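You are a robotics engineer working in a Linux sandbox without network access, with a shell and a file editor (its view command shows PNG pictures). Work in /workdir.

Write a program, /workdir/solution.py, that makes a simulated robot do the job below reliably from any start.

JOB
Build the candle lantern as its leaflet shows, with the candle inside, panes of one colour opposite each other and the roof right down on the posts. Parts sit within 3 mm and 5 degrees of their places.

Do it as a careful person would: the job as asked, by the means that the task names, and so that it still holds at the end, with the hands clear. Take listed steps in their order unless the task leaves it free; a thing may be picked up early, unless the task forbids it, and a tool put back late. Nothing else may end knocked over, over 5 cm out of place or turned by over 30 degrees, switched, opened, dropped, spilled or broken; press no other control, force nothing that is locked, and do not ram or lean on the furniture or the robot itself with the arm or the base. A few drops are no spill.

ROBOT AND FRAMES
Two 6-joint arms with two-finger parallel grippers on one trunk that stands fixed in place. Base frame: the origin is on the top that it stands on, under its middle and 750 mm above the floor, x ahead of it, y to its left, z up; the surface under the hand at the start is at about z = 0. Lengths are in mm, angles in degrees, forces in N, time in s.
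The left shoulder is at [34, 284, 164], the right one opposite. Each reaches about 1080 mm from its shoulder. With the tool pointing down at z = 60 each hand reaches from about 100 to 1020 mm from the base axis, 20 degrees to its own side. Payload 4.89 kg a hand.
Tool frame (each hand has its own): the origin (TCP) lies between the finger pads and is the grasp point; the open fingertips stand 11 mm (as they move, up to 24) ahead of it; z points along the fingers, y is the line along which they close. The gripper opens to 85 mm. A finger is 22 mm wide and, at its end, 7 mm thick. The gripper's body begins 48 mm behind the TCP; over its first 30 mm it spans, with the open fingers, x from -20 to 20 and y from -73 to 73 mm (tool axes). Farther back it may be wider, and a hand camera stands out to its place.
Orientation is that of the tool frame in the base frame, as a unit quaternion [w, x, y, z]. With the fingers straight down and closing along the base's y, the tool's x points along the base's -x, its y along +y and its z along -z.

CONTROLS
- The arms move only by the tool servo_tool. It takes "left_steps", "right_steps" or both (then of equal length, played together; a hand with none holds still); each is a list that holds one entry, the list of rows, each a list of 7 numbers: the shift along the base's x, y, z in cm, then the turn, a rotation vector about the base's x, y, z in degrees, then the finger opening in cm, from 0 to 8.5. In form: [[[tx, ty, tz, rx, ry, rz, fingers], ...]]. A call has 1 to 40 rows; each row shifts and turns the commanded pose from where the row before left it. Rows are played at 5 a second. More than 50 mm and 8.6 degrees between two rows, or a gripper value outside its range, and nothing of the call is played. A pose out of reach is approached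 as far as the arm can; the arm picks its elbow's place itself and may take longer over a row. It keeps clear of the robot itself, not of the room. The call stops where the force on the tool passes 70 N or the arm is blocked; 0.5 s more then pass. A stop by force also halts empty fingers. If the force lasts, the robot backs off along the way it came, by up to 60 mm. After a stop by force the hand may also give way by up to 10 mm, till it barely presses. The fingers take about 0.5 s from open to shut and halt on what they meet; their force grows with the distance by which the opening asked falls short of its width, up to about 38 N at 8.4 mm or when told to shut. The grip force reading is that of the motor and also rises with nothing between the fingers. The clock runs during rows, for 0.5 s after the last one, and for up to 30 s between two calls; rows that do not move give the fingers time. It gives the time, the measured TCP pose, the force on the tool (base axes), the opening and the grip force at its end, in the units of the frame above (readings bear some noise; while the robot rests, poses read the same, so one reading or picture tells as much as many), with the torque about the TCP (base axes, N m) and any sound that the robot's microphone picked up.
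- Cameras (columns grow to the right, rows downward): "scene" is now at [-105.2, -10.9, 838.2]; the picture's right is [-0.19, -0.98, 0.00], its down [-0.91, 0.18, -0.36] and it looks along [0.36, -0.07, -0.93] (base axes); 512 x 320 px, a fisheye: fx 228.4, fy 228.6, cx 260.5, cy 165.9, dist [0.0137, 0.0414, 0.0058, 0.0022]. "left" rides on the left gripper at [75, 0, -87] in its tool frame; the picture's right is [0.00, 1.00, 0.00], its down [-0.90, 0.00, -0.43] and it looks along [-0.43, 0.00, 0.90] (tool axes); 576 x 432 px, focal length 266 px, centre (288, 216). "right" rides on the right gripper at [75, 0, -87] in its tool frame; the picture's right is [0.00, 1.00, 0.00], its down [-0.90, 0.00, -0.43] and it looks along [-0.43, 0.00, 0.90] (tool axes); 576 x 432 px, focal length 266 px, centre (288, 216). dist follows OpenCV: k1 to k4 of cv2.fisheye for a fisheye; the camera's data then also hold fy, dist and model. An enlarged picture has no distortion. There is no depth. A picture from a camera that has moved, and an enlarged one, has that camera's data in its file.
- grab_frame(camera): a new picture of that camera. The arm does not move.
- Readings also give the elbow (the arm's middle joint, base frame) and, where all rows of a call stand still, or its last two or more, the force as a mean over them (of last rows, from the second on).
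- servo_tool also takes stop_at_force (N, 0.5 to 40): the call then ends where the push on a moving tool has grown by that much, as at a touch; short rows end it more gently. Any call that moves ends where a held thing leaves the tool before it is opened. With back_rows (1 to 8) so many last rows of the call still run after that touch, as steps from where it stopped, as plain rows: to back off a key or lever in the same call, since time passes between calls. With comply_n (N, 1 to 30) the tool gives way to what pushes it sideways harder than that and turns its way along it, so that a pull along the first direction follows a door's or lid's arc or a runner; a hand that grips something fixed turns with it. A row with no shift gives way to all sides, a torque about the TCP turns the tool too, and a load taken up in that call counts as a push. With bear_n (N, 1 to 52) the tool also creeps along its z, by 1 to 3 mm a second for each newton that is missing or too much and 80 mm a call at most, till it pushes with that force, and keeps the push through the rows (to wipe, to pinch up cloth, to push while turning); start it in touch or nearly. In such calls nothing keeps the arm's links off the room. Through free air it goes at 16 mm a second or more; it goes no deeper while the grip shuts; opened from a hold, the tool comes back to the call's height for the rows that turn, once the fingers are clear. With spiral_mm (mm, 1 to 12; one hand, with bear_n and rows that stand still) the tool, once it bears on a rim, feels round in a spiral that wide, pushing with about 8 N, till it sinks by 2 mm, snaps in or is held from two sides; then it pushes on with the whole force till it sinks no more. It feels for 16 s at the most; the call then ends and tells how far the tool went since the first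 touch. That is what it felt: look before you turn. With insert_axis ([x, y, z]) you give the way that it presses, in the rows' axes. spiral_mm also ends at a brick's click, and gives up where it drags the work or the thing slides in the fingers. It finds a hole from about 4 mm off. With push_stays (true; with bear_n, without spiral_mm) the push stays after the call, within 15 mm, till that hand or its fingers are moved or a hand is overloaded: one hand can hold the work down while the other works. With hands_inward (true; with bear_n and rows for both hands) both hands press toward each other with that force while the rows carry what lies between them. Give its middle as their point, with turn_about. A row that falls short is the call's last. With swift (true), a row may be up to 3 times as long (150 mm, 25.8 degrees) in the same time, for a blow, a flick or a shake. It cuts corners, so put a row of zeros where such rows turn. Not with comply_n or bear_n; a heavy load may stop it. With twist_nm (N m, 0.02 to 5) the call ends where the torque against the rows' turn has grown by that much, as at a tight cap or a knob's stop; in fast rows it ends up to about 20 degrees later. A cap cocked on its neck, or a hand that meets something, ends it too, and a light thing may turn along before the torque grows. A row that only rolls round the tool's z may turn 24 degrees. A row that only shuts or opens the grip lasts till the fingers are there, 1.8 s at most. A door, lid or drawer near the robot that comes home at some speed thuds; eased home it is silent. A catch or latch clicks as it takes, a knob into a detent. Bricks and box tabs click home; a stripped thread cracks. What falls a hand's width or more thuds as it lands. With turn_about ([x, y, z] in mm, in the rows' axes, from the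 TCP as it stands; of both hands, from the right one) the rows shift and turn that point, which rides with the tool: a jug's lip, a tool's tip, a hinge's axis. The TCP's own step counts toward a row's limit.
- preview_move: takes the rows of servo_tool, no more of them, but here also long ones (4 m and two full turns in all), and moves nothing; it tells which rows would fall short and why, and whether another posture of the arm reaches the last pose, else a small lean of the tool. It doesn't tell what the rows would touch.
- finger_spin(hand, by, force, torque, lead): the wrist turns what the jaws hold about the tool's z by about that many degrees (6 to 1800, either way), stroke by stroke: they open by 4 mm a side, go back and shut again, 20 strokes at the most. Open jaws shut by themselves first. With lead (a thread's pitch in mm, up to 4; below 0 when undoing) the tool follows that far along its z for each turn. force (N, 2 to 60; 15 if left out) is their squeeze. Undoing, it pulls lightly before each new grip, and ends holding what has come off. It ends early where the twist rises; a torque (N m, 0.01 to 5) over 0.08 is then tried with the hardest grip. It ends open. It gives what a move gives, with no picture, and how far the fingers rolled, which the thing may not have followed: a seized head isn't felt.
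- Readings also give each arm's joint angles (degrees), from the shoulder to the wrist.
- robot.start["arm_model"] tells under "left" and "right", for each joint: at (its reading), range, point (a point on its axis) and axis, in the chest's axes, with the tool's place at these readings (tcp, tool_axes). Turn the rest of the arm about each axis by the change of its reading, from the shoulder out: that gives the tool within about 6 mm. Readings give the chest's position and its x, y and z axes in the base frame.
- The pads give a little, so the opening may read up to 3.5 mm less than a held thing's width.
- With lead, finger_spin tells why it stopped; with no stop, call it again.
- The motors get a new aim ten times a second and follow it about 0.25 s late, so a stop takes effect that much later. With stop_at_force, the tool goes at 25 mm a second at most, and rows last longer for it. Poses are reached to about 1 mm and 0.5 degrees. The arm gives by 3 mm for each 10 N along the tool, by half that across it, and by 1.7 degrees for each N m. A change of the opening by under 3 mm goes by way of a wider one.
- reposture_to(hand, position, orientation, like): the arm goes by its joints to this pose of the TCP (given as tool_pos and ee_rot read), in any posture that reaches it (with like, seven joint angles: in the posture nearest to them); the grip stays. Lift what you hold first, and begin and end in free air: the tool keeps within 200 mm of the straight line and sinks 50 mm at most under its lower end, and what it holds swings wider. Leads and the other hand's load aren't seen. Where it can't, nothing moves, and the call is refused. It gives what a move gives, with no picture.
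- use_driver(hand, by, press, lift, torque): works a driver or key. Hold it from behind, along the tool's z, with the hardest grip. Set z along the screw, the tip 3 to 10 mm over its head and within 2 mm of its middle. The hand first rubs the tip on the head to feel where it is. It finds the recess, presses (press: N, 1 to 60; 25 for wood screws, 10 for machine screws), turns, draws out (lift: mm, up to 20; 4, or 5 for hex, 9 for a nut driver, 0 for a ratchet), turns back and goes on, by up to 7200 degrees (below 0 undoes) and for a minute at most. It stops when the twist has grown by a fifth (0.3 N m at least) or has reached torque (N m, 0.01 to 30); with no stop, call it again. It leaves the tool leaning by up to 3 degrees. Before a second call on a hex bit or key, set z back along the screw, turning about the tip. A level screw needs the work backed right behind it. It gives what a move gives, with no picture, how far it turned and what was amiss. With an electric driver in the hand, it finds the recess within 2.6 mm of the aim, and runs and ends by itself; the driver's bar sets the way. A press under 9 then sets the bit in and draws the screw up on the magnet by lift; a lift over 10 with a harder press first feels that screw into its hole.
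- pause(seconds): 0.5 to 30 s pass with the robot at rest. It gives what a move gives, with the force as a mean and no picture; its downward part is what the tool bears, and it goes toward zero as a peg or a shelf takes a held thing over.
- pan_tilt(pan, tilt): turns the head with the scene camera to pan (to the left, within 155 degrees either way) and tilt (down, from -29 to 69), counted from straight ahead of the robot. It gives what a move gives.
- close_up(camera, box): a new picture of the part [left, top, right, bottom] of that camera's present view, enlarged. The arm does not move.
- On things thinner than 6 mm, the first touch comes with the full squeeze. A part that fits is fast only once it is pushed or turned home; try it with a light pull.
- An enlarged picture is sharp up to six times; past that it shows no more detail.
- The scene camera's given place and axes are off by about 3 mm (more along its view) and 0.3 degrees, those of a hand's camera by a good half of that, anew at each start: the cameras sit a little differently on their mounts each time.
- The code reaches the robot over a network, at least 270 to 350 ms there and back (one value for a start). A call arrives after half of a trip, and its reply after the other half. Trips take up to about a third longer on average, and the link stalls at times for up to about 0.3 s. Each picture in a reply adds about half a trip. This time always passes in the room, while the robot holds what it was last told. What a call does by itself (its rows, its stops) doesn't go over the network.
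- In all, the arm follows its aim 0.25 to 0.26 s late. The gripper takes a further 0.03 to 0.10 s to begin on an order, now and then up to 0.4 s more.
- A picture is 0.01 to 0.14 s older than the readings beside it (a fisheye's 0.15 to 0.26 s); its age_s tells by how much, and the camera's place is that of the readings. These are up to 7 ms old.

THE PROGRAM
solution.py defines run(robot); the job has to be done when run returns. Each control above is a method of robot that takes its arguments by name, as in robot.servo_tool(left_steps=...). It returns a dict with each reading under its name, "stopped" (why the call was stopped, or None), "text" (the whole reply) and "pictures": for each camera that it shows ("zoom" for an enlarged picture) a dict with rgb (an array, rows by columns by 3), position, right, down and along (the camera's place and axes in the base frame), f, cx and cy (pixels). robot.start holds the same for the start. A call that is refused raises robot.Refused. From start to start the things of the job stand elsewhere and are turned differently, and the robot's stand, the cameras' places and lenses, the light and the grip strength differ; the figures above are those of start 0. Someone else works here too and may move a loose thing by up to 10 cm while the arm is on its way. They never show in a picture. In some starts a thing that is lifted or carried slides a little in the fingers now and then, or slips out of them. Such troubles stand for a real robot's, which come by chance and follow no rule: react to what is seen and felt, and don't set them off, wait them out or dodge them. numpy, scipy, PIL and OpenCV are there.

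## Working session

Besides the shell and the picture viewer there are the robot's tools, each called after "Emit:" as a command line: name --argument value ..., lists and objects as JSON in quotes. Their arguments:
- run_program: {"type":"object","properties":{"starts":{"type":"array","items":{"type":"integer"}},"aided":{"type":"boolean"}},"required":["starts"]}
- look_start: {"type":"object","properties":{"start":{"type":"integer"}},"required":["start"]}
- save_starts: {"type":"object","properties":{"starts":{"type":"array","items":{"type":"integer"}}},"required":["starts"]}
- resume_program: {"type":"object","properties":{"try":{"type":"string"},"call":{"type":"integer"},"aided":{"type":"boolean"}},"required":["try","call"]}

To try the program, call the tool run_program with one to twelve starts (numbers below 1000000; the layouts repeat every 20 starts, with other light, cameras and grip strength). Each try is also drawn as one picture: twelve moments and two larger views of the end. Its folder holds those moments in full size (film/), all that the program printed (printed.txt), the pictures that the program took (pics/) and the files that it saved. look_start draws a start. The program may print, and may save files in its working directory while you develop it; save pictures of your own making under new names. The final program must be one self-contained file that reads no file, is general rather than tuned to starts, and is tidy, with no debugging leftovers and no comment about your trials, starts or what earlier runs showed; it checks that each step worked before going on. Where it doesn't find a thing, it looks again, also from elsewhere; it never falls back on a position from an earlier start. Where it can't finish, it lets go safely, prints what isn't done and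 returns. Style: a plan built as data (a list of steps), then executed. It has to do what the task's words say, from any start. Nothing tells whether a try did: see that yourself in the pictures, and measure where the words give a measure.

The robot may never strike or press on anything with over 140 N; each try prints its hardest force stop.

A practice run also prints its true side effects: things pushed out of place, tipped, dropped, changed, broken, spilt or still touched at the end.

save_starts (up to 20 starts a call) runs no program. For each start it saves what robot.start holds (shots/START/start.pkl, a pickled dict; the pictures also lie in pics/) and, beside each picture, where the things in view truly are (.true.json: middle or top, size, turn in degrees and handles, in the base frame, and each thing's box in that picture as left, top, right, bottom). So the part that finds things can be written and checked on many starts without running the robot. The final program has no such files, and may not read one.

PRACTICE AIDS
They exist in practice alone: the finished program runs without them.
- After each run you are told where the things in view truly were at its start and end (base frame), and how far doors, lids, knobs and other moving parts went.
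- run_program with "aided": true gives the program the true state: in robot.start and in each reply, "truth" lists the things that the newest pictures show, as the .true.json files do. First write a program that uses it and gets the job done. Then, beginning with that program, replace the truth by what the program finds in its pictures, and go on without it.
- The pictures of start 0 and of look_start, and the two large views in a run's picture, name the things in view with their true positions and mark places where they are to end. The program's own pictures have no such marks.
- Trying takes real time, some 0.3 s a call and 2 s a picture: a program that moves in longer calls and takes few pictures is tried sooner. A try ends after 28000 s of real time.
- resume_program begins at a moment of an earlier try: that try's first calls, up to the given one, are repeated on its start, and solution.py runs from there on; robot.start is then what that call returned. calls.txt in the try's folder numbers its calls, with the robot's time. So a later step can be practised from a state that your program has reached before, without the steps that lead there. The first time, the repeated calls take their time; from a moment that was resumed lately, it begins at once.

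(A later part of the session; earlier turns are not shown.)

Emit:
run_program --starts '[20,41,22,23,24,25,26,27,28,29,30,31]' --aided true

```text
start 20: the program ran to its end; ended at 18 s after 14 calls; force stops 0; side effects: none; picture: runs/015_start20/film.png
truly, at the start (base frame, mm): lantern base middle [313.0, -35.0, 14.0], turned 158.0 degrees; lantern post middle [357.0, 99.0, 69.0], turned -91.0 degrees; lantern post middle [358.0, 159.0, 69.0], turned -91.0 degrees; lantern post middle [298.0, 159.0, 69.0], turned -91.0 degrees; lantern post middle [297.0, 99.0, 69.0], turned -91.0 degrees; lantern pane middle [225.0, -298.0, 56.0], turned -82.0 degrees; lantern pane middle [320.0, -286.0, 56.0], turned -82.0 degrees; lantern pane middle [272.0, -292.0, 56.0], turned -82.0 degrees; lantern candle middle [188.0, -136.0, 28.0], turned -6.0 degrees; lantern roof middle [154.0, 138.0, 32.0], turned 171.0 degrees; wick rod middle [369.0, 366.0, 71.0], turned 90.0 degrees; lantern leaflet middle [595.0, -35.0, 133.0], turned -89.0 degrees; wick rod middle [313.0, 368.0, 71.0], turned 90.0 degrees; wick rod middle [367.0, 422.0, 71.0], turned 90.0 degrees; post block middle [328.0, 129.0, 14.0], turned -91.0 degrees; wick rod middle [311.0, 422.0, 71.0], turned 90.0 degrees
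truly, at the end (base frame, mm): lantern base middle [313.0, -35.0, 14.0], turned 158.0 degrees; lantern post middle [357.0, 99.0, 69.0], turned -91.0 degrees; lantern post middle [358.0, 159.0, 69.0], turned -91.0 degrees; lantern post middle [298.0, 159.0, 69.0], turned -91.0 degrees; lantern post middle [297.0, 99.0, 69.0], turned -91.0 degrees; lantern pane middle [177.0, -305.0, 56.0], turned -82.0 degrees; lantern pane middle [225.0, -298.0, 56.0], turned -82.0 degrees; lantern pane middle [320.0, -286.0, 56.0], turned -82.0 degrees; lantern pane middle [272.0, -292.0, 56.0], turned -82.0 degrees; lantern candle middle [188.0, -136.0, 28.0], turned -6.0 degrees; lantern roof middle [154.0, 138.0, 32.0], turned 171.0 degrees; wick rod middle [369.0, 366.0, 71.0], turned 90.0 degrees; wick rod middle [367.0, 422.0, 71.0], turned 90.0 degrees; wick rod middle [313.0, 368.0, 71.0], turned 90.0 degrees; wick rod middle [311.0, 422.0, 71.0], turned 90.0 degrees; rod block middle [340.0, 395.0, 20.0], turned -90.0 degrees

start 41: the program ran to its end; ended at 18 s after 14 calls; force stops 0; side effects: none; picture: runs/015_start41/film.png
truly, at the start (base frame, mm): lantern base middle [224.0, -156.0, 14.0], turned 69.0 degrees; lantern post middle [409.0, 89.0, 69.0], turned -99.0 degrees; lantern post middle [418.0, 148.0, 69.0], turned -99.0 degrees; lantern post middle [359.0, 157.0, 69.0], turned -99.0 degrees; lantern post middle [349.0, 98.0, 69.0], turned -99.0 degrees; lantern pane middle [236.0, -364.0, 56.0], turned -67.0 degrees; lantern pane middle [325.0, -327.0, 56.0], turned -67.0 degrees; lantern pane middle [280.0, -345.0, 56.0], turned -67.0 degrees; lantern candle middle [22.0, -205.0, 28.0], turned -174.0 degrees; lantern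 roof middle [244.0, 40.0, 32.0], turned -174.0 degrees; lantern leaflet middle [509.0, -206.0, 133.0], turned -81.0 degrees; pane block middle [258.0, -354.0, 13.0], turned -67.0 degrees; post block middle [384.0, 123.0, 14.0], turned -99.0 degrees
truly, at the end (base frame, mm): lantern base middle [224.0, -156.0, 14.0], turned 69.0 degrees; lantern post middle [409.0, 89.0, 69.0], turned -99.0 degrees; lantern post middle [418.0, 148.0, 69.0], turned -99.0 degrees; lantern post middle [359.0, 157.0, 69.0], turned -99.0 degrees; lantern post middle [349.0, 98.0, 69.0], turned -99.0 degrees; lantern pane middle [192.0, -382.0, 56.0], turned -67.0 degrees; lantern pane middle [236.0, -364.0, 56.0], turned -67.0 degrees; lantern pane middle [325.0, -327.0, 56.0], turned -67.0 degrees; lantern pane middle [280.0, -345.0, 56.0], turned -67.0 degrees; lantern candle middle [22.0, -205.0, 28.0], turned -174.0 degrees; lantern roof middle [244.0, 40.0, 32.0], turned -174.0 degrees; lantern leaflet middle [509.0, -206.0, 133.0], turned -81.0 degrees; wick rod middle [319.0, 316.0, 71.0], turned 90.0 degrees; wick rod middle [317.0, 372.0, 71.0], turned 90.0 degrees; wick rod middle [263.0, 318.0, 71.0], turned 90.0 degrees; wick rod middle [261.0, 372.0, 71.0], turned 90.0 degrees

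start 22: the program ran to its end; ended at 18 s after 14 calls; force stops 0; side effects: none; picture: runs/015_start22/film.png
truly, at the start (base frame, mm): lantern base middle [387.0, -57.0, 14.0], turned 111.0 degrees; lantern post middle [402.0, 104.0, 69.0], turned -80.0 degrees; lantern post middle [392.0, 163.0, 69.0], turned -80.0 degrees; lantern post middle [333.0, 153.0, 69.0], turned -80.0 degrees; lantern post middle [343.0, 94.0, 69.0], turned -80.0 degrees; lantern pane middle [310.0, -305.0, 56.0], turned -116.0 degrees; lantern pane middle [353.0, -326.0, 56.0], turned -116.0 degrees; lantern pane middle [440.0, -367.0, 56.0], turned -116.0 degrees; lantern pane middle [397.0, -347.0, 56.0], turned -116.0 degrees; lantern candle middle [200.0, -170.0, 28.0], turned 65.0 degrees; lantern roof middle [174.0, 33.0, 32.0], turned 38.0 degrees; lantern leaflet middle [610.0, -52.0, 133.0], turned -88.0 degrees; wick rod middle [419.0, 316.0, 71.0], turned 90.0 degrees; post block middle [367.0, 128.0, 14.0], turned -80.0 degrees; wick rod middle [363.0, 318.0, 71.0], turned 90.0 degrees; wick rod middle [417.0, 372.0, 71.0], turned 90.0 degrees
truly, at the end (base frame, mm): lantern base middle [387.0, -57.0, 14.0], turned 111.0 degrees; lantern post middle [402.0, 104.0, 69.0], turned -80.0 degrees; lantern post middle [392.0, 163.0, 69.0], turned -80.0 degrees; lantern post middle [333.0, 153.0, 69.0], turned -80.0 degrees; lantern post middle [343.0, 94.0, 69.0], turned -80.0 degrees; lantern pane middle [310.0, -305.0, 56.0], turned -116.0 degrees; lantern pane middle [353.0, -326.0, 56.0], turned -116.0 degrees; lantern pane middle [440.0, -367.0, 56.0], turned -116.0 degrees; lantern pane middle [397.0, -347.0, 56.0], turned -116.0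 degrees; lantern candle middle [200.0, -170.0, 28.0], turned 65.0 degrees; lantern roof middle [174.0, 33.0, 32.0], turned 38.0 degrees; wick rod middle [419.0, 316.0, 71.0], turned 90.0 degrees; wick rod middle [417.0, 372.0, 71.0], turned 90.0 degrees; wick rod middle [363.0, 318.0, 71.0], turned 90.0 degrees; wick rod middle [361.0, 372.0, 71.0], turned 90.0 degrees; rod block middle [390.0, 345.0, 20.0], turned -90.0 degrees

start 23: the program ran to its end; ended at 17 s after 14 calls; force stops 0; side effects: none; picture: runs/015_start23/film.png
truly, at the start (base frame, mm): lantern base middle [170.0, 19.0, 14.0], turned 77.0 degrees; lantern post middle [348.0, 179.0, 69.0], turned -85.0 degrees; lantern post middle [343.0, 239.0, 69.0], turned -85.0 degrees; lantern post middle [283.0, 234.0, 69.0], turned -85.0 degrees; lantern post middle [288.0, 174.0, 69.0], turned -85.0 degrees; lantern pane middle [171.0, -254.0, 56.0], turned -69.0 degrees; lantern pane middle [216.0, -236.0, 56.0], turned -69.0 degrees; lantern pane middle [305.0, -202.0, 56.0], turned -69.0 degrees; lantern pane middle [261.0, -219.0, 56.0], turned -69.0 degrees; lantern candle middle [51.0, -165.0, 28.0], turned 172.0 degrees; lantern roof middle [174.0, 211.0, 32.0], turned 80.0 degrees; lantern leaflet middle [463.0, -86.0, 133.0], turned -91.0 degrees; pane block middle [238.0, -228.0, 13.0], turned -69.0 degrees; taper rack leaflet middle [489.0, 670.0, 133.0], turned -90.0 degrees; post block middle [315.0, 206.0, 14.0], turned -85.0 degrees; rod block middle [240.0, 445.0, 20.0], turned -90.0 degrees
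truly, at the end (base frame, mm): lantern base middle [170.0, 19.0, 14.0], turned 77.0 degrees; lantern post middle [348.0, 179.0, 69.0], turned -85.0 degrees; lantern post middle [343.0, 239.0, 69.0], turned -85.0 degrees; lantern post middle [283.0, 234.0, 69.0], turned -85.0 degrees; lantern post middle [288.0, 174.0, 69.0], turned -85.0 degrees; lantern pane middle [171.0, -254.0, 56.0], turned -69.0 degrees; lantern pane middle [216.0, -236.0, 56.0], turned -69.0 degrees; lantern pane middle [305.0, -202.0, 56.0], turned -69.0 degrees; lantern pane middle [261.0, -219.0, 56.0], turned -69.0 degrees; lantern candle middle [51.0, -165.0, 28.0], turned 172.0 degrees; lantern roof middle [174.0, 211.0, 32.0], turned 80.0 degrees; wick rod middle [269.0, 416.0, 71.0], turned 90.0 degrees; lantern leaflet middle [463.0, -86.0, 133.0], turned -91.0 degrees; wick rod middle [213.0, 418.0, 71.0], turned 90.0 degrees; post block middle [315.0, 206.0, 14.0], turned -85.0 degrees

start 24: the program ran to its end; ended at 19 s after 14 calls; force stops 0; side effects: none; picture: runs/015_start24/film.png
truly, at the start (base frame, mm): lantern base middle [366.0, -112.0, 14.0], turned -26.0 degrees; lantern post middle [445.0, 103.0, 69.0], turned -66.0 degrees; lantern post middle [420.0, 157.0, 69.0], turned -66.0 degrees; lantern post middle [365.0, 133.0, 69.0], turned -66.0 degrees; lantern post middle [390.0, 78.0, 69.0], turned -66.0 degrees; lantern pane middle [331.0, -300.0, 56.0], turned -96.0 degrees; lantern pane middle [379.0, -305.0, 56.0], turned -96.0 degrees; lantern pane middle [475.0, -315.0, 56.0], turned -96.0 degrees; lantern pane middle [427.0, -310.0, 56.0], turned -96.0 degrees; lantern candle middle [240.0, -192.0, 28.0], turned -146.0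 degrees; lantern roof middle [231.0, 112.0, 32.0], turned -84.0 degrees; lantern leaflet middle [643.0, -101.0, 133.0], turned -88.0 degrees; wick rod middle [419.0, 316.0, 71.0], turned 90.0 degrees; pane block middle [403.0, -308.0, 13.0], turned -96.0 degrees; post block middle [405.0, 118.0, 14.0], turned -66.0 degrees; wick rod middle [417.0, 372.0, 71.0], turned 90.0 degrees
truly, at the end (base frame, mm): lantern base middle [366.0, -112.0, 14.0], turned -26.0 degrees; lantern post middle [445.0, 103.0, 69.0], turned -66.0 degrees; lantern post middle [420.0, 157.0, 69.0], turned -66.0 degrees; lantern post middle [365.0, 133.0, 69.0], turned -66.0 degrees; lantern post middle [390.0, 78.0, 69.0], turned -66.0 degrees; lantern pane middle [331.0, -300.0, 56.0], turned -96.0 degrees; lantern pane middle [379.0, -305.0, 56.0], turned -96.0 degrees; lantern pane middle [475.0, -315.0, 56.0], turned -96.0 degrees; lantern pane middle [427.0, -310.0, 56.0], turned -96.0 degrees; lantern candle middle [240.0, -192.0, 28.0], turned -146.0 degrees; lantern roof middle [231.0, 112.0, 32.0], turned -84.0 degrees; wick rod middle [419.0, 316.0, 71.0], turned 90.0 degrees; wick rod middle [417.0, 372.0, 71.0], turned 90.0 degrees; wick rod middle [363.0, 318.0, 71.0], turned 90.0 degrees; wick rod middle [361.0, 372.0, 71.0], turned 90.0 degrees; rod block middle [390.0, 345.0, 20.0], turned -90.0 degrees

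start 25: the program ran to its end; ended at 19 s after 14 calls; force stops 0; side effects: none; picture: runs/015_start25/film.png
truly, at the start (base frame, mm): lantern base middle [402.0, -76.0, 14.0], turned -9.0 degrees; lantern post middle [401.0, 164.0, 69.0], turned -127.0 degrees; lantern post middle [436.0, 212.0, 69.0], turned -127.0 degrees; lantern post middle [388.0, 248.0, 69.0], turned -127.0 degrees; lantern post middle [352.0, 200.0, 69.0], turned -127.0 degrees; lantern pane middle [273.0, -253.0, 56.0], turned -78.0 degrees; lantern pane middle [320.0, -243.0, 56.0], turned -78.0 degrees; lantern pane middle [414.0, -223.0, 56.0], turned -78.0 degrees; lantern pane middle [367.0, -233.0, 56.0], turned -78.0 degrees; lantern candle middle [167.0, -104.0, 28.0], turned -80.0 degrees; lantern roof middle [102.0, 112.0, 32.0], turned 0.0 degrees; lantern leaflet middle [587.0, -10.0, 133.0], turned -91.0 degrees; post block middle [394.0, 206.0, 14.0], turned -127.0 degrees; pane block middle [343.0, -238.0, 13.0], turned -78.0 degrees; rod block middle [340.0, 445.0, 20.0], turned -90.0 degrees
truly, at the end (base frame, mm): lantern base middle [402.0, -76.0, 14.0], turned -9.0 degrees; lantern post middle [401.0, 164.0, 69.0], turned -127.0 degrees; lantern post middle [436.0, 212.0, 69.0], turned -127.0 degrees; lantern post middle [388.0, 248.0, 69.0], turned -127.0 degrees; lantern post middle [352.0, 200.0, 69.0], turned -127.0 degrees; lantern pane middle [273.0, -253.0, 56.0], turned -78.0 degrees; lantern pane middle [320.0, -243.0, 56.0], turned -78.0 degrees; lantern pane middle [414.0, -223.0, 56.0], turned -78.0 degrees; lantern pane middle [367.0, -233.0, 56.0], turned -78.0 degrees; lantern candle middle [167.0, -104.0, 28.0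], turned -80.0 degrees; lantern roof middle [102.0, 112.0, 32.0], turned 0.0 degrees; wick rod middle [369.0, 416.0, 71.0], turned 90.0 degrees; wick rod middle [312.0, 418.0, 71.0], turned 90.0 degrees; wick rod middle [367.0, 472.0, 71.0], turned 90.0 degrees; wick rod middle [311.0, 472.0, 71.0], turned 90.0 degrees; post block middle [394.0, 206.0, 14.0], turned -127.0 degrees

start 26: the program ran to its end; ended at 18 s after 14 calls; force stops 0; side effects: none; picture: runs/015_start26/film.png
truly, at the start (base frame, mm): lantern base middle [311.0, 25.0, 14.0], turned -13.0 degrees; lantern post middle [410.0, 225.0, 69.0], turned -59.0 degrees; lantern post middle [379.0, 277.0, 69.0], turned -59.0 degrees; lantern post middle [328.0, 245.0, 69.0], turned -59.0 degrees; lantern post middle [359.0, 194.0, 69.0], turned -59.0 degrees; lantern pane middle [334.0, -231.0, 56.0], turned -96.0 degrees; lantern pane middle [382.0, -236.0, 56.0], turned -96.0 degrees; lantern pane middle [477.0, -246.0, 56.0], turned -96.0 degrees; lantern pane middle [429.0, -241.0, 56.0], turned -96.0 degrees; lantern candle middle [251.0, -95.0, 28.0], turned 119.0 degrees; lantern roof middle [148.0, 70.0, 32.0], turned 106.0 degrees; wick rod middle [419.0, 416.0, 71.0], turned 90.0 degrees; wick rod middle [363.0, 418.0, 71.0], turned 90.0 degrees; wick rod middle [417.0, 472.0, 71.0], turned 90.0 degrees; post block middle [369.0, 235.0, 14.0], turned -59.0 degrees; wick rod middle [361.0, 472.0, 71.0], turned 90.0 degrees
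truly, at the end (base frame, mm): lantern base middle [311.0, 25.0, 14.0], turned -13.0 degrees; lantern post middle [410.0, 225.0, 69.0], turned -59.0 degrees; lantern post middle [379.0, 277.0, 69.0], turned -59.0 degrees; lantern post middle [328.0, 245.0, 69.0], turned -59.0 degrees; lantern post middle [359.0, 194.0, 69.0], turned -59.0 degrees; lantern pane middle [334.0, -231.0, 56.0], turned -96.0 degrees; lantern pane middle [382.0, -236.0, 56.0], turned -96.0 degrees; lantern pane middle [477.0, -246.0, 56.0], turned -96.0 degrees; lantern pane middle [429.0, -241.0, 56.0], turned -96.0 degrees; lantern candle middle [251.0, -95.0, 28.0], turned 119.0 degrees; lantern roof middle [148.0, 70.0, 32.0], turned 106.0 degrees; wick rod middle [419.0, 416.0, 71.0], turned 90.0 degrees; wick rod middle [363.0, 418.0, 71.0], turned 90.0 degrees; wick rod middle [417.0, 472.0, 71.0], turned 90.0 degrees; wick rod middle [361.0, 472.0, 71.0], turned 90.0 degrees; pane block middle [405.0, -238.0, 13.0], turned -96.0 degrees

start 27: the program ran to its end; ended at 18 s after 14 calls; force stops 0; side effects: none; picture: runs/015_start27/film.png
truly, at the start (base frame, mm): lantern base middle [284.0, -32.0, 14.0], turned 49.0 degrees; lantern post middle [413.0, 101.0, 69.0], turned -112.0 degrees; lantern post middle [436.0, 156.0, 69.0], turned -112.0 degrees; lantern post middle [380.0, 179.0, 69.0], turned -112.0 degrees; lantern post middle [358.0, 123.0, 69.0], turned -112.0 degrees; lantern pane middle [288.0, -209.0, 56.0], turned -125.0 degrees; lantern pane middle [328.0, -237.0, 56.0], turned -125.0 degrees; lantern pane middle [407.0, -292.0, 56.0], turned -125.0 degrees; lantern pane middle [367.0, -264.0, 56.0], turned -125.0 degrees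; lantern candle middle [160.0, -69.0, 28.0], turned -28.0 degrees; lantern roof middle [143.0, 151.0, 32.0], turned -58.0 degrees; lantern leaflet middle [585.0, -56.0, 133.0], turned -92.0 degrees; pane block middle [348.0, -251.0, 13.0], turned -125.0 degrees; post block middle [397.0, 140.0, 14.0], turned -112.0 degrees; rod block middle [340.0, 445.0, 20.0], turned -90.0 degrees; taper rack leaflet middle [589.0, 670.0, 133.0], turned -90.0 degrees
truly, at the end (base frame, mm): lantern base middle [284.0, -32.0, 14.0], turned 49.0 degrees; lantern post middle [413.0, 101.0, 69.0], turned -112.0 degrees; lantern post middle [436.0, 156.0, 69.0], turned -112.0 degrees; lantern post middle [380.0, 179.0, 69.0], turned -112.0 degrees; lantern post middle [358.0, 123.0, 69.0], turned -112.0 degrees; lantern pane middle [288.0, -209.0, 56.0], turned -125.0 degrees; lantern pane middle [328.0, -237.0, 56.0], turned -125.0 degrees; lantern pane middle [407.0, -292.0, 56.0], turned -125.0 degrees; lantern pane middle [367.0, -264.0, 56.0], turned -125.0 degrees; lantern candle middle [160.0, -69.0, 28.0], turned -28.0 degrees; lantern roof middle [143.0, 151.0, 32.0], turned -58.0 degrees; wick rod middle [369.0, 416.0, 71.0], turned 90.0 degrees; wick rod middle [313.0, 418.0, 71.0], turned 90.0 degrees; wick rod middle [367.0, 472.0, 71.0], turned 90.0 degrees; wick rod middle [311.0, 472.0, 71.0], turned 90.0 degrees; pane block middle [348.0, -251.0, 13.0], turned -125.0 degrees

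start 28: the program ran to its end; ended at 18 s after 14 calls; force stops 0; side effects: none; picture: runs/015_start28/film.png
truly, at the start (base frame, mm): lantern base middle [289.0, -70.0, 14.0], turned 4.0 degrees; lantern post middle [415.0, 142.0, 69.0], turned -97.0 degrees; lantern post middle [422.0, 201.0, 69.0], turned -97.0 degrees; lantern post middle [363.0, 208.0, 69.0], turned -97.0 degrees; lantern post middle [356.0, 149.0, 69.0], turned -97.0 degrees; lantern pane middle [201.0, -330.0, 56.0], turned -63.0 degrees; lantern pane middle [244.0, -309.0, 56.0], turned -63.0 degrees; lantern pane middle [329.0, -265.0, 56.0], turned -63.0 degrees; lantern pane middle [286.0, -287.0, 56.0], turned -63.0 degrees; lantern candle middle [143.0, -149.0, 28.0], turned 76.0 degrees; lantern roof middle [182.0, 98.0, 32.0], turned -7.0 degrees; post block middle [389.0, 175.0, 14.0], turned -97.0 degrees; lantern leaflet middle [542.0, -173.0, 133.0], turned -76.0 degrees; rod block middle [340.0, 395.0, 20.0], turned -90.0 degrees
truly, at the end (base frame, mm): lantern base middle [289.0, -70.0, 14.0], turned 4.0 degrees; lantern post middle [415.0, 142.0, 69.0], turned -97.0 degrees; lantern post middle [422.0, 201.0, 69.0], turned -97.0 degrees; lantern post middle [363.0, 208.0, 69.0], turned -97.0 degrees; lantern post middle [356.0, 149.0, 69.0], turned -97.0 degrees; lantern pane middle [201.0, -330.0, 56.0], turned -63.0 degrees; lantern pane middle [244.0, -309.0, 56.0], turned -63.0 degrees; lantern pane middle [329.0, -265.0, 56.0], turned -63.0 degrees; lantern pane middle [286.0, -287.0, 56.0], turned -63.0 degrees; lantern candle middle [143.0, -149.0, 28.0], turned 76.0 degrees; lantern roof middle [182.0, 98.0, 32.0], turned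 -7.0 degrees; wick rod middle [369.0, 366.0, 71.0], turned 90.0 degrees; wick rod middle [367.0, 422.0, 71.0], turned 90.0 degrees; wick rod middle [313.0, 368.0, 71.0], turned 90.0 degrees; lantern leaflet middle [542.0, -173.0, 133.0], turned -76.0 degrees; wick rod middle [311.0, 422.0, 71.0], turned 90.0 degrees

start 29: the program ran to its end; ended at 18 s after 14 calls; force stops 0; side effects: none; picture: runs/015_start29/film.png
truly, at the start (base frame, mm): lantern base middle [412.0, -20.0, 14.0], turned 141.0 degrees; lantern post middle [433.0, 210.0, 69.0], turned -84.0 degrees; lantern post middle [427.0, 270.0, 69.0], turned -84.0 degrees; lantern post middle [368.0, 264.0, 69.0], turned -84.0 degrees; lantern post middle [374.0, 204.0, 69.0], turned -84.0 degrees; lantern pane middle [298.0, -194.0, 56.0], turned -109.0 degrees; lantern pane middle [343.0, -210.0, 56.0], turned -109.0 degrees; lantern pane middle [434.0, -242.0, 56.0], turned -109.0 degrees; lantern pane middle [388.0, -226.0, 56.0], turned -109.0 degrees; lantern candle middle [195.0, -4.0, 28.0], turned 58.0 degrees; lantern roof middle [210.0, 226.0, 32.0], turned -60.0 degrees; wick rod middle [419.0, 416.0, 71.0], turned 90.0 degrees; lantern leaflet middle [623.0, 13.0, 133.0], turned -85.0 degrees; wick rod middle [363.0, 418.0, 71.0], turned 90.0 degrees; wick rod middle [417.0, 472.0, 71.0], turned 90.0 degrees; post block middle [400.0, 237.0, 14.0], turned -84.0 degrees
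truly, at the end (base frame, mm): lantern base middle [412.0, -20.0, 14.0], turned 141.0 degrees; lantern post middle [433.0, 210.0, 69.0], turned -84.0 degrees; lantern post middle [427.0, 270.0, 69.0], turned -84.0 degrees; lantern post middle [368.0, 264.0, 69.0], turned -84.0 degrees; lantern post middle [374.0, 204.0, 69.0], turned -84.0 degrees; lantern pane middle [298.0, -194.0, 56.0], turned -109.0 degrees; lantern pane middle [343.0, -210.0, 56.0], turned -109.0 degrees; lantern pane middle [434.0, -242.0, 56.0], turned -109.0 degrees; lantern pane middle [388.0, -226.0, 56.0], turned -109.0 degrees; lantern candle middle [195.0, -4.0, 28.0], turned 58.0 degrees; lantern roof middle [210.0, 226.0, 32.0], turned -60.0 degrees; wick rod middle [419.0, 416.0, 71.0], turned 90.0 degrees; wick rod middle [363.0, 418.0, 71.0], turned 90.0 degrees; wick rod middle [417.0, 472.0, 71.0], turned 90.0 degrees; wick rod middle [361.0, 472.0, 71.0], turned 90.0 degrees; post block middle [400.0, 237.0, 14.0], turned -84.0 degrees

start 30: the program ran to its end; ended at 17 s after 14 calls; force stops 0; side effects: none; picture: runs/015_start30/film.png
truly, at the start (base frame, mm): lantern base middle [264.0, -40.0, 14.0], turned -60.0 degrees; lantern post middle [286.0, 106.0, 69.0], turned -88.0 degrees; lantern post middle [283.0, 166.0, 69.0], turned -88.0 degrees; lantern post middle [223.0, 164.0, 69.0], turned -88.0 degrees; lantern post middle [226.0, 104.0, 69.0], turned -88.0 degrees; lantern pane middle [173.0, -242.0, 56.0], turned -97.0 degrees; lantern pane middle [221.0, -248.0, 56.0], turned -97.0 degrees; lantern pane middle [316.0, -259.0, 56.0], turned -97.0 degrees; lantern pane middle [269.0, -253.0, 56.0], turned -97.0 degrees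; lantern candle middle [80.0, -68.0, 28.0], turned 102.0 degrees; lantern roof middle [55.0, 129.0, 32.0], turned 166.0 degrees; lantern leaflet middle [473.0, -30.0, 133.0], turned -93.0 degrees; pane block middle [245.0, -250.0, 13.0], turned -97.0 degrees; post block middle [255.0, 135.0, 14.0], turned -88.0 degrees
truly, at the end (base frame, mm): lantern base middle [264.0, -40.0, 14.0], turned -60.0 degrees; lantern post middle [286.0, 106.0, 69.0], turned -88.0 degrees; lantern post middle [283.0, 166.0, 69.0], turned -88.0 degrees; lantern post middle [223.0, 164.0, 69.0], turned -88.0 degrees; lantern post middle [226.0, 104.0, 69.0], turned -88.0 degrees; lantern pane middle [173.0, -242.0, 56.0], turned -97.0 degrees; lantern pane middle [221.0, -248.0, 56.0], turned -97.0 degrees; lantern pane middle [316.0, -259.0, 56.0], turned -97.0 degrees; lantern pane middle [269.0, -253.0, 56.0], turned -97.0 degrees; lantern candle middle [80.0, -68.0, 28.0], turned 102.0 degrees; lantern roof middle [55.0, 129.0, 32.0], turned 166.0 degrees; wick rod middle [269.0, 416.0, 71.0], turned 90.0 degrees; wick rod middle [213.0, 418.0, 71.0], turned 90.0 degrees; lantern leaflet middle [473.0, -30.0, 133.0], turned -93.0 degrees; pane block middle [245.0, -250.0, 13.0], turned -97.0 degrees

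start 31: the program ran to its end; ended at 18 s after 14 calls; force stops 0; side effects: none; picture: runs/015_start31/film.png
truly, at the start (base frame, mm): lantern base middle [219.0, -89.0, 14.0], turned -140.0 degrees; lantern post middle [355.0, 76.0, 69.0], turned -93.0 degrees; lantern post middle [358.0, 136.0, 69.0], turned -93.0 degrees; lantern post middle [299.0, 140.0, 69.0], turned -93.0 degrees; lantern post middle [295.0, 80.0, 69.0], turned -93.0 degrees; lantern pane middle [226.0, -261.0, 56.0], turned -89.0 degrees; lantern pane middle [274.0, -260.0, 56.0], turned -89.0 degrees; lantern pane middle [370.0, -258.0, 56.0], turned -89.0 degrees; lantern pane middle [322.0, -259.0, 56.0], turned -89.0 degrees; lantern candle middle [118.0, -227.0, 28.0], turned -38.0 degrees; lantern roof middle [170.0, 167.0, 32.0], turned -106.0 degrees; lantern leaflet middle [516.0, -86.0, 133.0], turned -88.0 degrees; pane block middle [298.0, -260.0, 13.0], turned -89.0 degrees; post block middle [327.0, 108.0, 14.0], turned -93.0 degrees; wick rod middle [317.0, 422.0, 71.0], turned 90.0 degrees; wick rod middle [263.0, 368.0, 71.0], turned 90.0 degrees
truly, at the end (base frame, mm): lantern base middle [219.0, -89.0, 14.0], turned -140.0 degrees; lantern post middle [355.0, 76.0, 69.0], turned -93.0 degrees; lantern post middle [358.0, 136.0, 69.0], turned -93.0 degrees; lantern post middle [299.0, 140.0, 69.0], turned -93.0 degrees; lantern post middle [295.0, 80.0, 69.0], turned -93.0 degrees; lantern pane middle [226.0, -261.0, 56.0], turned -89.0 degrees; lantern pane middle [274.0, -260.0, 56.0], turned -89.0 degrees; lantern pane middle [370.0, -258.0, 56.0], turned -89.0 degrees; lantern pane middle [322.0, -259.0, 56.0], turned -89.0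 degrees; lantern candle middle [118.0, -227.0, 28.0], turned -38.0 degrees; lantern roof middle [170.0, 167.0, 32.0], turned -106.0 degrees; wick rod middle [319.0, 366.0, 71.0], turned 90.0 degrees; wick rod middle [317.0, 422.0, 71.0], turned 90.0 degrees; wick rod middle [263.0, 368.0, 71.0], turned 90.0 degrees; lantern leaflet middle [516.0, -86.0, 133.0], turned -88.0 degrees; wick rod middle [261.0, 422.0, 71.0], turned 90.0 degrees
```

Emit:
run_program --starts '[32,33,34,35,36,37,38,39]' --aided true

```text
start 32: the program ran to its end; ended at 18 s after 14 calls; force stops 0; side effects: none; picture: runs/016_start32/film.png
truly, at the start (base frame, mm): lantern base middle [369.0, -26.0, 14.0], turned -123.0 degrees; lantern post middle [403.0, 194.0, 69.0], turned -87.0 degrees; lantern post middle [399.0, 253.0, 69.0], turned -87.0 degrees; lantern post middle [340.0, 250.0, 69.0], turned -87.0 degrees; lantern post middle [343.0, 190.0, 69.0], turned -87.0 degrees; lantern pane middle [256.0, -265.0, 56.0], turned -86.0 degrees; lantern pane middle [303.0, -261.0, 56.0], turned -86.0 degrees; lantern pane middle [399.0, -254.0, 56.0], turned -86.0 degrees; lantern pane middle [351.0, -258.0, 56.0], turned -86.0 degrees; lantern candle middle [122.0, -96.0, 28.0], turned -124.0 degrees; lantern roof middle [87.0, 136.0, 32.0], turned 121.0 degrees; lantern leaflet middle [597.0, -59.0, 133.0], turned -92.0 degrees; wick rod middle [369.0, 416.0, 71.0], turned 90.0 degrees; pane block middle [327.0, -259.0, 13.0], turned -86.0 degrees; wick rod middle [367.0, 472.0, 71.0], turned 90.0 degrees; post block middle [371.0, 222.0, 14.0], turned -87.0 degrees
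truly, at the end (base frame, mm): lantern base middle [369.0, -26.0, 14.0], turned -123.0 degrees; lantern post middle [403.0, 194.0, 69.0], turned -87.0 degrees; lantern post middle [399.0, 253.0, 69.0], turned -87.0 degrees; lantern post middle [340.0, 250.0, 69.0], turned -87.0 degrees; lantern post middle [343.0, 190.0, 69.0], turned -87.0 degrees; lantern pane middle [256.0, -265.0, 56.0], turned -86.0 degrees; lantern pane middle [303.0, -261.0, 56.0], turned -86.0 degrees; lantern pane middle [399.0, -254.0, 56.0], turned -86.0 degrees; lantern pane middle [351.0, -258.0, 56.0], turned -86.0 degrees; lantern candle middle [122.0, -96.0, 28.0], turned -124.0 degrees; lantern roof middle [87.0, 136.0, 32.0], turned 121.0 degrees; wick rod middle [369.0, 416.0, 71.0], turned 90.0 degrees; wick rod middle [313.0, 418.0, 71.0], turned 90.0 degrees; wick rod middle [367.0, 472.0, 71.0], turned 90.0 degrees; wick rod middle [311.0, 472.0, 71.0], turned 90.0 degrees; post block middle [371.0, 222.0, 14.0], turned -87.0 degrees

start 33: the program ran to its end; ended at 19 s after 14 calls; force stops 0; side effects: none; picture: runs/016_start33/film.png
truly, at the start (base frame, mm): lantern base middle [418.0, -29.0, 14.0], turned 152.0 degrees; lantern post middle [458.0, 223.0, 69.0], turned -68.0 degrees; lantern post middle [435.0, 279.0, 69.0], turned -68.0 degrees; lantern post middle [379.0, 256.0, 69.0], turned -68.0 degrees; lantern post middle [402.0, 200.0, 69.0], turned -68.0 degrees; lantern pane middle [276.0, -211.0, 56.0], turned -99.0 degrees; lantern pane middle [324.0, -219.0, 56.0], turned -99.0 degrees; lantern pane middle [418.0, -234.0, 56.0], turned -99.0 degrees; lantern pane middle [371.0, -226.0, 56.0], turned -99.0 degrees;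 lantern candle middle [259.0, 19.0, 28.0], turned 30.0 degrees; lantern roof middle [139.0, 91.0, 32.0], turned -149.0 degrees; lantern leaflet middle [629.0, -81.0, 133.0], turned -86.0 degrees; wick rod middle [419.0, 416.0, 71.0], turned 90.0 degrees; wick rod middle [417.0, 472.0, 71.0], turned 90.0 degrees; wick rod middle [363.0, 418.0, 71.0], turned 90.0 degrees; post block middle [418.0, 240.0, 14.0], turned -68.0 degrees
truly, at the end (base frame, mm): lantern base middle [418.0, -29.0, 14.0], turned 152.0 degrees; lantern post middle [458.0, 223.0, 69.0], turned -68.0 degrees; lantern post middle [435.0, 279.0, 69.0], turned -68.0 degrees; lantern post middle [379.0, 256.0, 69.0], turned -68.0 degrees; lantern post middle [402.0, 200.0, 69.0], turned -68.0 degrees; lantern pane middle [276.0, -211.0, 56.0], turned -99.0 degrees; lantern pane middle [324.0, -219.0, 56.0], turned -99.0 degrees; lantern pane middle [418.0, -234.0, 56.0], turned -99.0 degrees; lantern pane middle [371.0, -226.0, 56.0], turned -99.0 degrees; lantern candle middle [259.0, 19.0, 28.0], turned 30.0 degrees; lantern roof middle [139.0, 91.0, 32.0], turned -149.0 degrees; wick rod middle [419.0, 416.0, 71.0], turned 90.0 degrees; wick rod middle [363.0, 418.0, 71.0], turned 90.0 degrees; wick rod middle [417.0, 472.0, 71.0], turned 90.0 degrees; wick rod middle [361.0, 472.0, 71.0], turned 90.0 degrees; post block middle [418.0, 240.0, 14.0], turned -68.0 degrees

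start 34: the program ran to its end; ended at 19 s after 14 calls; force stops 0; side effects: none; picture: runs/016_start34/film.png
truly, at the start (base frame, mm): lantern base middle [394.0, -44.0, 14.0], turned 171.0 degrees; lantern post middle [451.0, 122.0, 69.0], turned -93.0 degrees; lantern post middle [455.0, 182.0, 69.0], turned -93.0 degrees; lantern post middle [395.0, 185.0, 69.0], turned -93.0 degrees; lantern post middle [392.0, 125.0, 69.0], turned -93.0 degrees; lantern pane middle [236.0, -220.0, 56.0], turned -87.0 degrees; lantern pane middle [284.0, -217.0, 56.0], turned -87.0 degrees; lantern pane middle [380.0, -213.0, 56.0], turned -87.0 degrees; lantern pane middle [332.0, -215.0, 56.0], turned -87.0 degrees; lantern candle middle [283.0, -120.0, 28.0], turned 62.0 degrees; lantern roof middle [207.0, 38.0, 32.0], turned 132.0 degrees; post block middle [423.0, 154.0, 14.0], turned -93.0 degrees; lantern leaflet middle [612.0, -38.0, 133.0], turned -89.0 degrees; wick rod middle [419.0, 416.0, 71.0], turned 90.0 degrees; wick rod middle [363.0, 418.0, 71.0], turned 90.0 degrees; wick rod middle [361.0, 472.0, 71.0], turned 90.0 degrees
truly, at the end (base frame, mm): lantern base middle [394.0, -44.0, 14.0], turned 171.0 degrees; lantern post middle [451.0, 122.0, 69.0], turned -93.0 degrees; lantern post middle [455.0, 182.0, 69.0], turned -93.0 degrees; lantern post middle [395.0, 185.0, 69.0], turned -93.0 degrees; lantern post middle [392.0, 125.0, 69.0], turned -93.0 degrees; lantern pane middle [236.0, -220.0, 56.0], turned -87.0 degrees; lantern pane middle [284.0, -217.0, 56.0], turned -87.0 degrees; lantern pane middle [380.0, -213.0, 56.0], turned -87.0 degrees; lantern pane middle [332.0, -215.0, 56.0], turned -87.0 degrees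; lantern candle middle [283.0, -120.0, 28.0], turned 62.0 degrees; lantern roof middle [207.0, 38.0, 32.0], turned 132.0 degrees; wick rod middle [419.0, 416.0, 71.0], turned 90.0 degrees; wick rod middle [363.0, 418.0, 71.0], turned 90.0 degrees; wick rod middle [417.0, 472.0, 71.0], turned 90.0 degrees; wick rod middle [361.0, 472.0, 71.0], turned 90.0 degrees; post block middle [423.0, 154.0, 14.0], turned -93.0 degrees

start 35: the program ran to its end; ended at 18 s after 14 calls; force stops 0; side effects: none; picture: runs/016_start35/film.png
truly, at the start (base frame, mm): lantern base middle [373.0, -24.0, 14.0], turned -100.0 degrees; lantern post middle [464.0, 116.0, 69.0], turned -83.0 degrees; lantern post middle [457.0, 175.0, 69.0], turned -83.0 degrees; lantern post middle [398.0, 169.0, 69.0], turned -83.0 degrees; lantern post middle [405.0, 109.0, 69.0], turned -83.0 degrees; lantern pane middle [261.0, -257.0, 56.0], turned -88.0 degrees; lantern pane middle [309.0, -255.0, 56.0], turned -88.0 degrees; lantern pane middle [405.0, -252.0, 56.0], turned -88.0 degrees; lantern pane middle [357.0, -254.0, 56.0], turned -88.0 degrees; lantern candle middle [215.0, -26.0, 28.0], turned -67.0 degrees; lantern roof middle [189.0, 146.0, 32.0], turned 103.0 degrees; post block middle [431.0, 142.0, 14.0], turned -83.0 degrees; lantern leaflet middle [620.0, -23.0, 133.0], turned -87.0 degrees; pane block middle [333.0, -254.0, 13.0], turned -88.0 degrees; rod block middle [390.0, 445.0, 20.0], turned -90.0 degrees
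truly, at the end (base frame, mm): lantern base middle [373.0, -24.0, 14.0], turned -100.0 degrees; lantern post middle [464.0, 116.0, 69.0], turned -83.0 degrees; lantern post middle [457.0, 175.0, 69.0], turned -83.0 degrees; lantern post middle [398.0, 169.0, 69.0], turned -83.0 degrees; lantern post middle [405.0, 109.0, 69.0], turned -83.0 degrees; lantern pane middle [261.0, -257.0, 56.0], turned -88.0 degrees; lantern pane middle [309.0, -255.0, 56.0], turned -88.0 degrees; lantern pane middle [405.0, -252.0, 56.0], turned -88.0 degrees; lantern pane middle [357.0, -254.0, 56.0], turned -88.0 degrees; lantern candle middle [215.0, -26.0, 28.0], turned -67.0 degrees; lantern roof middle [189.0, 146.0, 32.0], turned 103.0 degrees; wick rod middle [419.0, 416.0, 71.0], turned 90.0 degrees; wick rod middle [363.0, 418.0, 71.0], turned 90.0 degrees; wick rod middle [417.0, 472.0, 71.0], turned 90.0 degrees; wick rod middle [361.0, 472.0, 71.0], turned 90.0 degrees; pane block middle [333.0, -254.0, 13.0], turned -88.0 degrees

start 36: the program crashed; ended at 3 s after 2 calls; force stops 0; side effects: none; picture: runs/016_start36/film.png
truly, at the start (base frame, mm): lantern base middle [401.0, -282.0, 14.0], turned 144.0 degrees; lantern post middle [451.0, -111.0, 69.0], turned -93.0 degrees; lantern post middle [454.0, -51.0, 69.0], turned -93.0 degrees; lantern post middle [394.0, -48.0, 69.0], turned -93.0 degrees; lantern post middle [391.0, -108.0, 69.0], turned -93.0 degrees; lantern pane middle [269.0, -553.0, 56.0], turned -66.0 degrees; lantern pane middle [313.0, -534.0, 56.0], turned -66.0 degrees; lantern pane middle [401.0, -495.0, 56.0], turned -66.0 degrees; lantern pane middle [357.0, -515.0, 56.0], turned -66.0 degrees; lantern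 candle middle [223.0, -273.0, 28.0], turned 58.0 degrees; lantern roof middle [93.0, -236.0, 32.0], turned 100.0 degrees; wick rod middle [419.0, 116.0, 71.0], turned 90.0 degrees; wick rod middle [363.0, 118.0, 71.0], turned 90.0 degrees; post block middle [423.0, -80.0, 14.0], turned -93.0 degrees; wick rod middle [361.0, 172.0, 71.0], turned 90.0 degrees; wick rod middle [417.0, 172.0, 71.0], turned 90.0 degrees
truly, at the end (base frame, mm): lantern base middle [401.0, -282.0, 14.0], turned 144.0 degrees; lantern post middle [451.0, -111.0, 69.0], turned -93.0 degrees; lantern post middle [454.0, -51.0, 69.0], turned -93.0 degrees; lantern post middle [394.0, -48.0, 69.0], turned -93.0 degrees; lantern post middle [391.0, -108.0, 69.0], turned -93.0 degrees; lantern pane middle [269.0, -553.0, 56.0], turned -66.0 degrees; lantern pane middle [313.0, -534.0, 56.0], turned -66.0 degrees; lantern pane middle [401.0, -495.0, 56.0], turned -66.0 degrees; lantern pane middle [357.0, -515.0, 56.0], turned -66.0 degrees; lantern candle middle [223.0, -273.0, 28.0], turned 58.0 degrees; lantern roof middle [93.0, -236.0, 32.0], turned 100.0 degrees; wick rod middle [419.0, 116.0, 71.0], turned 90.0 degrees; wick rod middle [363.0, 118.0, 71.0], turned 90.0 degrees; post block middle [423.0, -80.0, 14.0], turned -93.0 degrees; wick rod middle [361.0, 172.0, 71.0], turned 90.0 degrees; wick rod middle [417.0, 172.0, 71.0], turned 90.0 degrees
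Traceback (most recent call last):
  File "solution.py", line 686, in run
    room.travel(h,hand_pose(h.foot*[1,1,0]+[290,-h.side*134,430],0,28),rest=3)
    ~~~~~~~~~~~^^^^^^^^^^^^^^^^^^^^^^^^^^^^^^^^^^^^^^^^^^^^^^^^^^^^^^^^^^^^^^^
  File "solution.py", line 607, in travel
    raise Trouble(f"no clear way for the {arm.name} arm")
<run_path>.Trouble: no clear way for the left arm

start 37: the program ran to its end; ended at 20 s after 14 calls; force stops 0; side effects: none; picture: runs/016_start37/film.png
truly, at the start (base frame, mm): lantern base middle [426.0, -249.0, 14.0], turned -86.0 degrees; lantern post middle [444.0, -57.0, 69.0], turned -69.0 degrees; lantern post middle [423.0, -1.0, 69.0], turned -69.0 degrees; lantern post middle [366.0, -22.0, 69.0], turned -69.0 degrees; lantern post middle [387.0, -78.0, 69.0], turned -69.0 degrees; lantern pane middle [374.0, -466.0, 56.0], turned -108.0 degrees; lantern pane middle [329.0, -452.0, 56.0], turned -108.0 degrees; lantern candle middle [264.0, -285.0, 28.0], turned -141.0 degrees; lantern roof middle [109.0, -153.0, 32.0], turned -57.0 degrees; wick rod middle [419.0, 216.0, 71.0], turned 90.0 degrees; wick rod middle [363.0, 218.0, 71.0], turned 90.0 degrees; post block middle [405.0, -39.0, 14.0], turned -69.0 degrees; wick rod middle [361.0, 272.0, 71.0], turned 90.0 degrees; wick rod middle [417.0, 272.0, 71.0], turned 90.0 degrees; pane block middle [306.0, -444.0, 13.0], turned -108.0 degrees; lantern leaflet middle [631.0, -220.0, 133.0], turned -92.0 degrees
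truly, at the end (base frame, mm): lantern base middle [426.0, -249.0, 14.0], turned -86.0 degrees; lantern post middle [444.0, -57.0, 69.0], turned -69.0 degrees; lantern post middle [423.0, -1.0, 69.0], turned -69.0 degrees; lantern post middle [366.0, -22.0, 69.0], turned -69.0 degrees; lantern post middle [387.0, -78.0, 69.0], turned -69.0 degrees; lantern pane middle [237.0, -422.0, 56.0], turned -108.0 degrees; lantern pane middle [283.0, -437.0, 56.0], turned -108.0 degrees; lantern pane middle [374.0, -466.0, 56.0], turned -108.0 degrees; lantern pane middle [329.0, -452.0, 56.0], turned -108.0 degrees; lantern candle middle [264.0, -285.0, 28.0], turned -141.0 degrees; lantern roof middle [109.0, -153.0, 32.0], turned -57.0 degrees; wick rod middle [417.0, 272.0, 71.0], turned 90.0 degrees; wick rod middle [419.0, 216.0, 71.0], turned 90.0 degrees; wick rod middle [361.0, 272.0, 71.0], turned 90.0 degrees; wick rod middle [363.0, 218.0, 71.0], turned 90.0 degrees; lantern leaflet middle [631.0, -220.0, 133.0], turned -92.0 degrees

start 38: the program ran to its end; ended at 17 s after 14 calls; force stops 0; side effects: none; picture: runs/016_start38/film.png
truly, at the start (base frame, mm): lantern base middle [370.0, 15.0, 14.0], turned -39.0 degrees; lantern post middle [462.0, 156.0, 69.0], turned -98.0 degrees; lantern post middle [470.0, 216.0, 69.0], turned -98.0 degrees; lantern post middle [411.0, 224.0, 69.0], turned -98.0 degrees; lantern post middle [402.0, 165.0, 69.0], turned -98.0 degrees; lantern pane middle [260.0, -264.0, 56.0], turned -74.0 degrees; lantern pane middle [306.0, -250.0, 56.0], turned -74.0 degrees; lantern pane middle [398.0, -223.0, 56.0], turned -74.0 degrees; lantern pane middle [352.0, -237.0, 56.0], turned -74.0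 degrees; lantern candle middle [349.0, -121.0, 28.0], turned -49.0 degrees; lantern roof middle [144.0, 96.0, 32.0], turned 20.0 degrees; lantern leaflet middle [635.0, 55.0, 133.0], turned -91.0 degrees; pane block middle [329.0, -243.0, 13.0], turned -74.0 degrees; wick rod middle [419.0, 416.0, 71.0], turned 90.0 degrees; post block middle [436.0, 190.0, 14.0], turned -98.0 degrees; wick rod middle [417.0, 472.0, 71.0], turned 90.0 degrees
truly, at the end (base frame, mm): lantern base middle [370.0, 15.0, 14.0], turned -39.0 degrees; lantern post middle [462.0, 156.0, 69.0], turned -98.0 degrees; lantern post middle [470.0, 216.0, 69.0], turned -98.0 degrees; lantern post middle [411.0, 224.0, 69.0], turned -98.0 degrees; lantern post middle [402.0, 165.0, 69.0], turned -98.0 degrees; lantern pane middle [260.0, -264.0, 56.0], turned -74.0 degrees; lantern pane middle [306.0, -250.0, 56.0], turned -74.0 degrees; lantern pane middle [398.0, -223.0, 56.0], turned -74.0 degrees; lantern pane middle [352.0, -237.0, 56.0], turned -74.0 degrees; lantern candle middle [349.0, -121.0, 28.0], turned -49.0 degrees; lantern roof middle [144.0, 96.0, 32.0], turned 20.0 degrees; wick rod middle [419.0, 416.0, 71.0], turned 90.0 degrees; wick rod middle [363.0, 418.0, 71.0], turned 90.0 degrees; wick rod middle [417.0, 472.0, 71.0], turned 90.0 degrees; wick rod middle [361.0, 472.0, 71.0], turned 90.0 degrees; post block middle [436.0, 190.0, 14.0], turned -98.0 degrees

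start 39: the program ran to its end; ended at 19 s after 14 calls; force stops 0; side effects: none; picture: runs/016_start39/film.png
truly, at the start (base frame, mm): lantern base middle [406.0, -39.0, 14.0], turned -124.0 degrees; lantern post middle [421.0, 199.0, 69.0], turned -114.0 degrees; lantern post middle [446.0, 254.0, 69.0], turned -114.0 degrees; lantern post middle [391.0, 279.0, 69.0], turned -114.0 degrees; lantern post middle [366.0, 224.0, 69.0], turned -114.0 degrees; lantern pane middle [246.0, -250.0, 56.0], turned -69.0 degrees; lantern pane middle [291.0, -233.0, 56.0], turned -69.0 degrees; lantern pane middle [381.0, -199.0, 56.0], turned -69.0 degrees; lantern pane middle [336.0, -216.0, 56.0], turned -69.0 degrees; lantern candle middle [275.0, -37.0, 28.0], turned 75.0 degrees; lantern roof middle [184.0, 164.0, 32.0], turned 76.0 degrees; lantern leaflet middle [629.0, 107.0, 133.0], turned -89.0 degrees; wick rod middle [363.0, 418.0, 71.0], turned 90.0 degrees; wick rod middle [361.0, 472.0, 71.0], turned 90.0 degrees; post block middle [406.0, 239.0, 14.0], turned -114.0 degrees; pane block middle [314.0, -225.0, 13.0], turned -69.0 degrees
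truly, at the end (base frame, mm): lantern base middle [406.0, -39.0, 14.0], turned -124.0 degrees; lantern post middle [421.0, 199.0, 69.0], turned -114.0 degrees; lantern post middle [446.0, 254.0, 69.0], turned -114.0 degrees; lantern post middle [391.0, 279.0, 69.0], turned -114.0 degrees; lantern post middle [366.0, 224.0, 69.0], turned -114.0 degrees; lantern pane middle [246.0, -250.0, 56.0], turned -69.0 degrees; lantern pane middle [291.0, -233.0, 56.0], turned -69.0 degrees; lantern pane middle [381.0, -199.0, 56.0], turned -69.0 degrees; lantern pane middle [336.0, -216.0, 56.0], turned -69.0 degrees; lantern candle middle [275.0, -37.0, 28.0], turned 75.0 degrees; lantern roof middle [184.0, 164.0, 32.0], turned 76.0 degrees; wick rod middle [419.0, 416.0, 71.0], turned 90.0 degrees; wick rod middle [363.0, 418.0, 71.0], turned 90.0 degrees; wick rod middle [417.0, 472.0, 71.0], turned 90.0 degrees; wick rod middle [361.0, 472.0, 71.0], turned 90.0 degrees; post block middle [406.0, 239.0, 14.0], turned -114.0 degrees
```

Emit:
save_starts --starts '[36,56,76,57,77]'

```text
shots/36: start.pkl, pics/000_scene.true.json, pics/000_right.true.json, pics/000_left.true.json
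shots/56: start.pkl, pics/000_scene.true.json, pics/000_right.true.json, pics/000_left.true.json
shots/76: start.pkl, pics/000_scene.true.json, pics/000_right.true.json, pics/000_left.true.json
shots/57: start.pkl, pics/000_scene.true.json, pics/000_right.true.json, pics/000_left.true.json
shots/77: start.pkl, pics/000_scene.true.json, pics/000_right.true.json, pics/000_left.true.json
```

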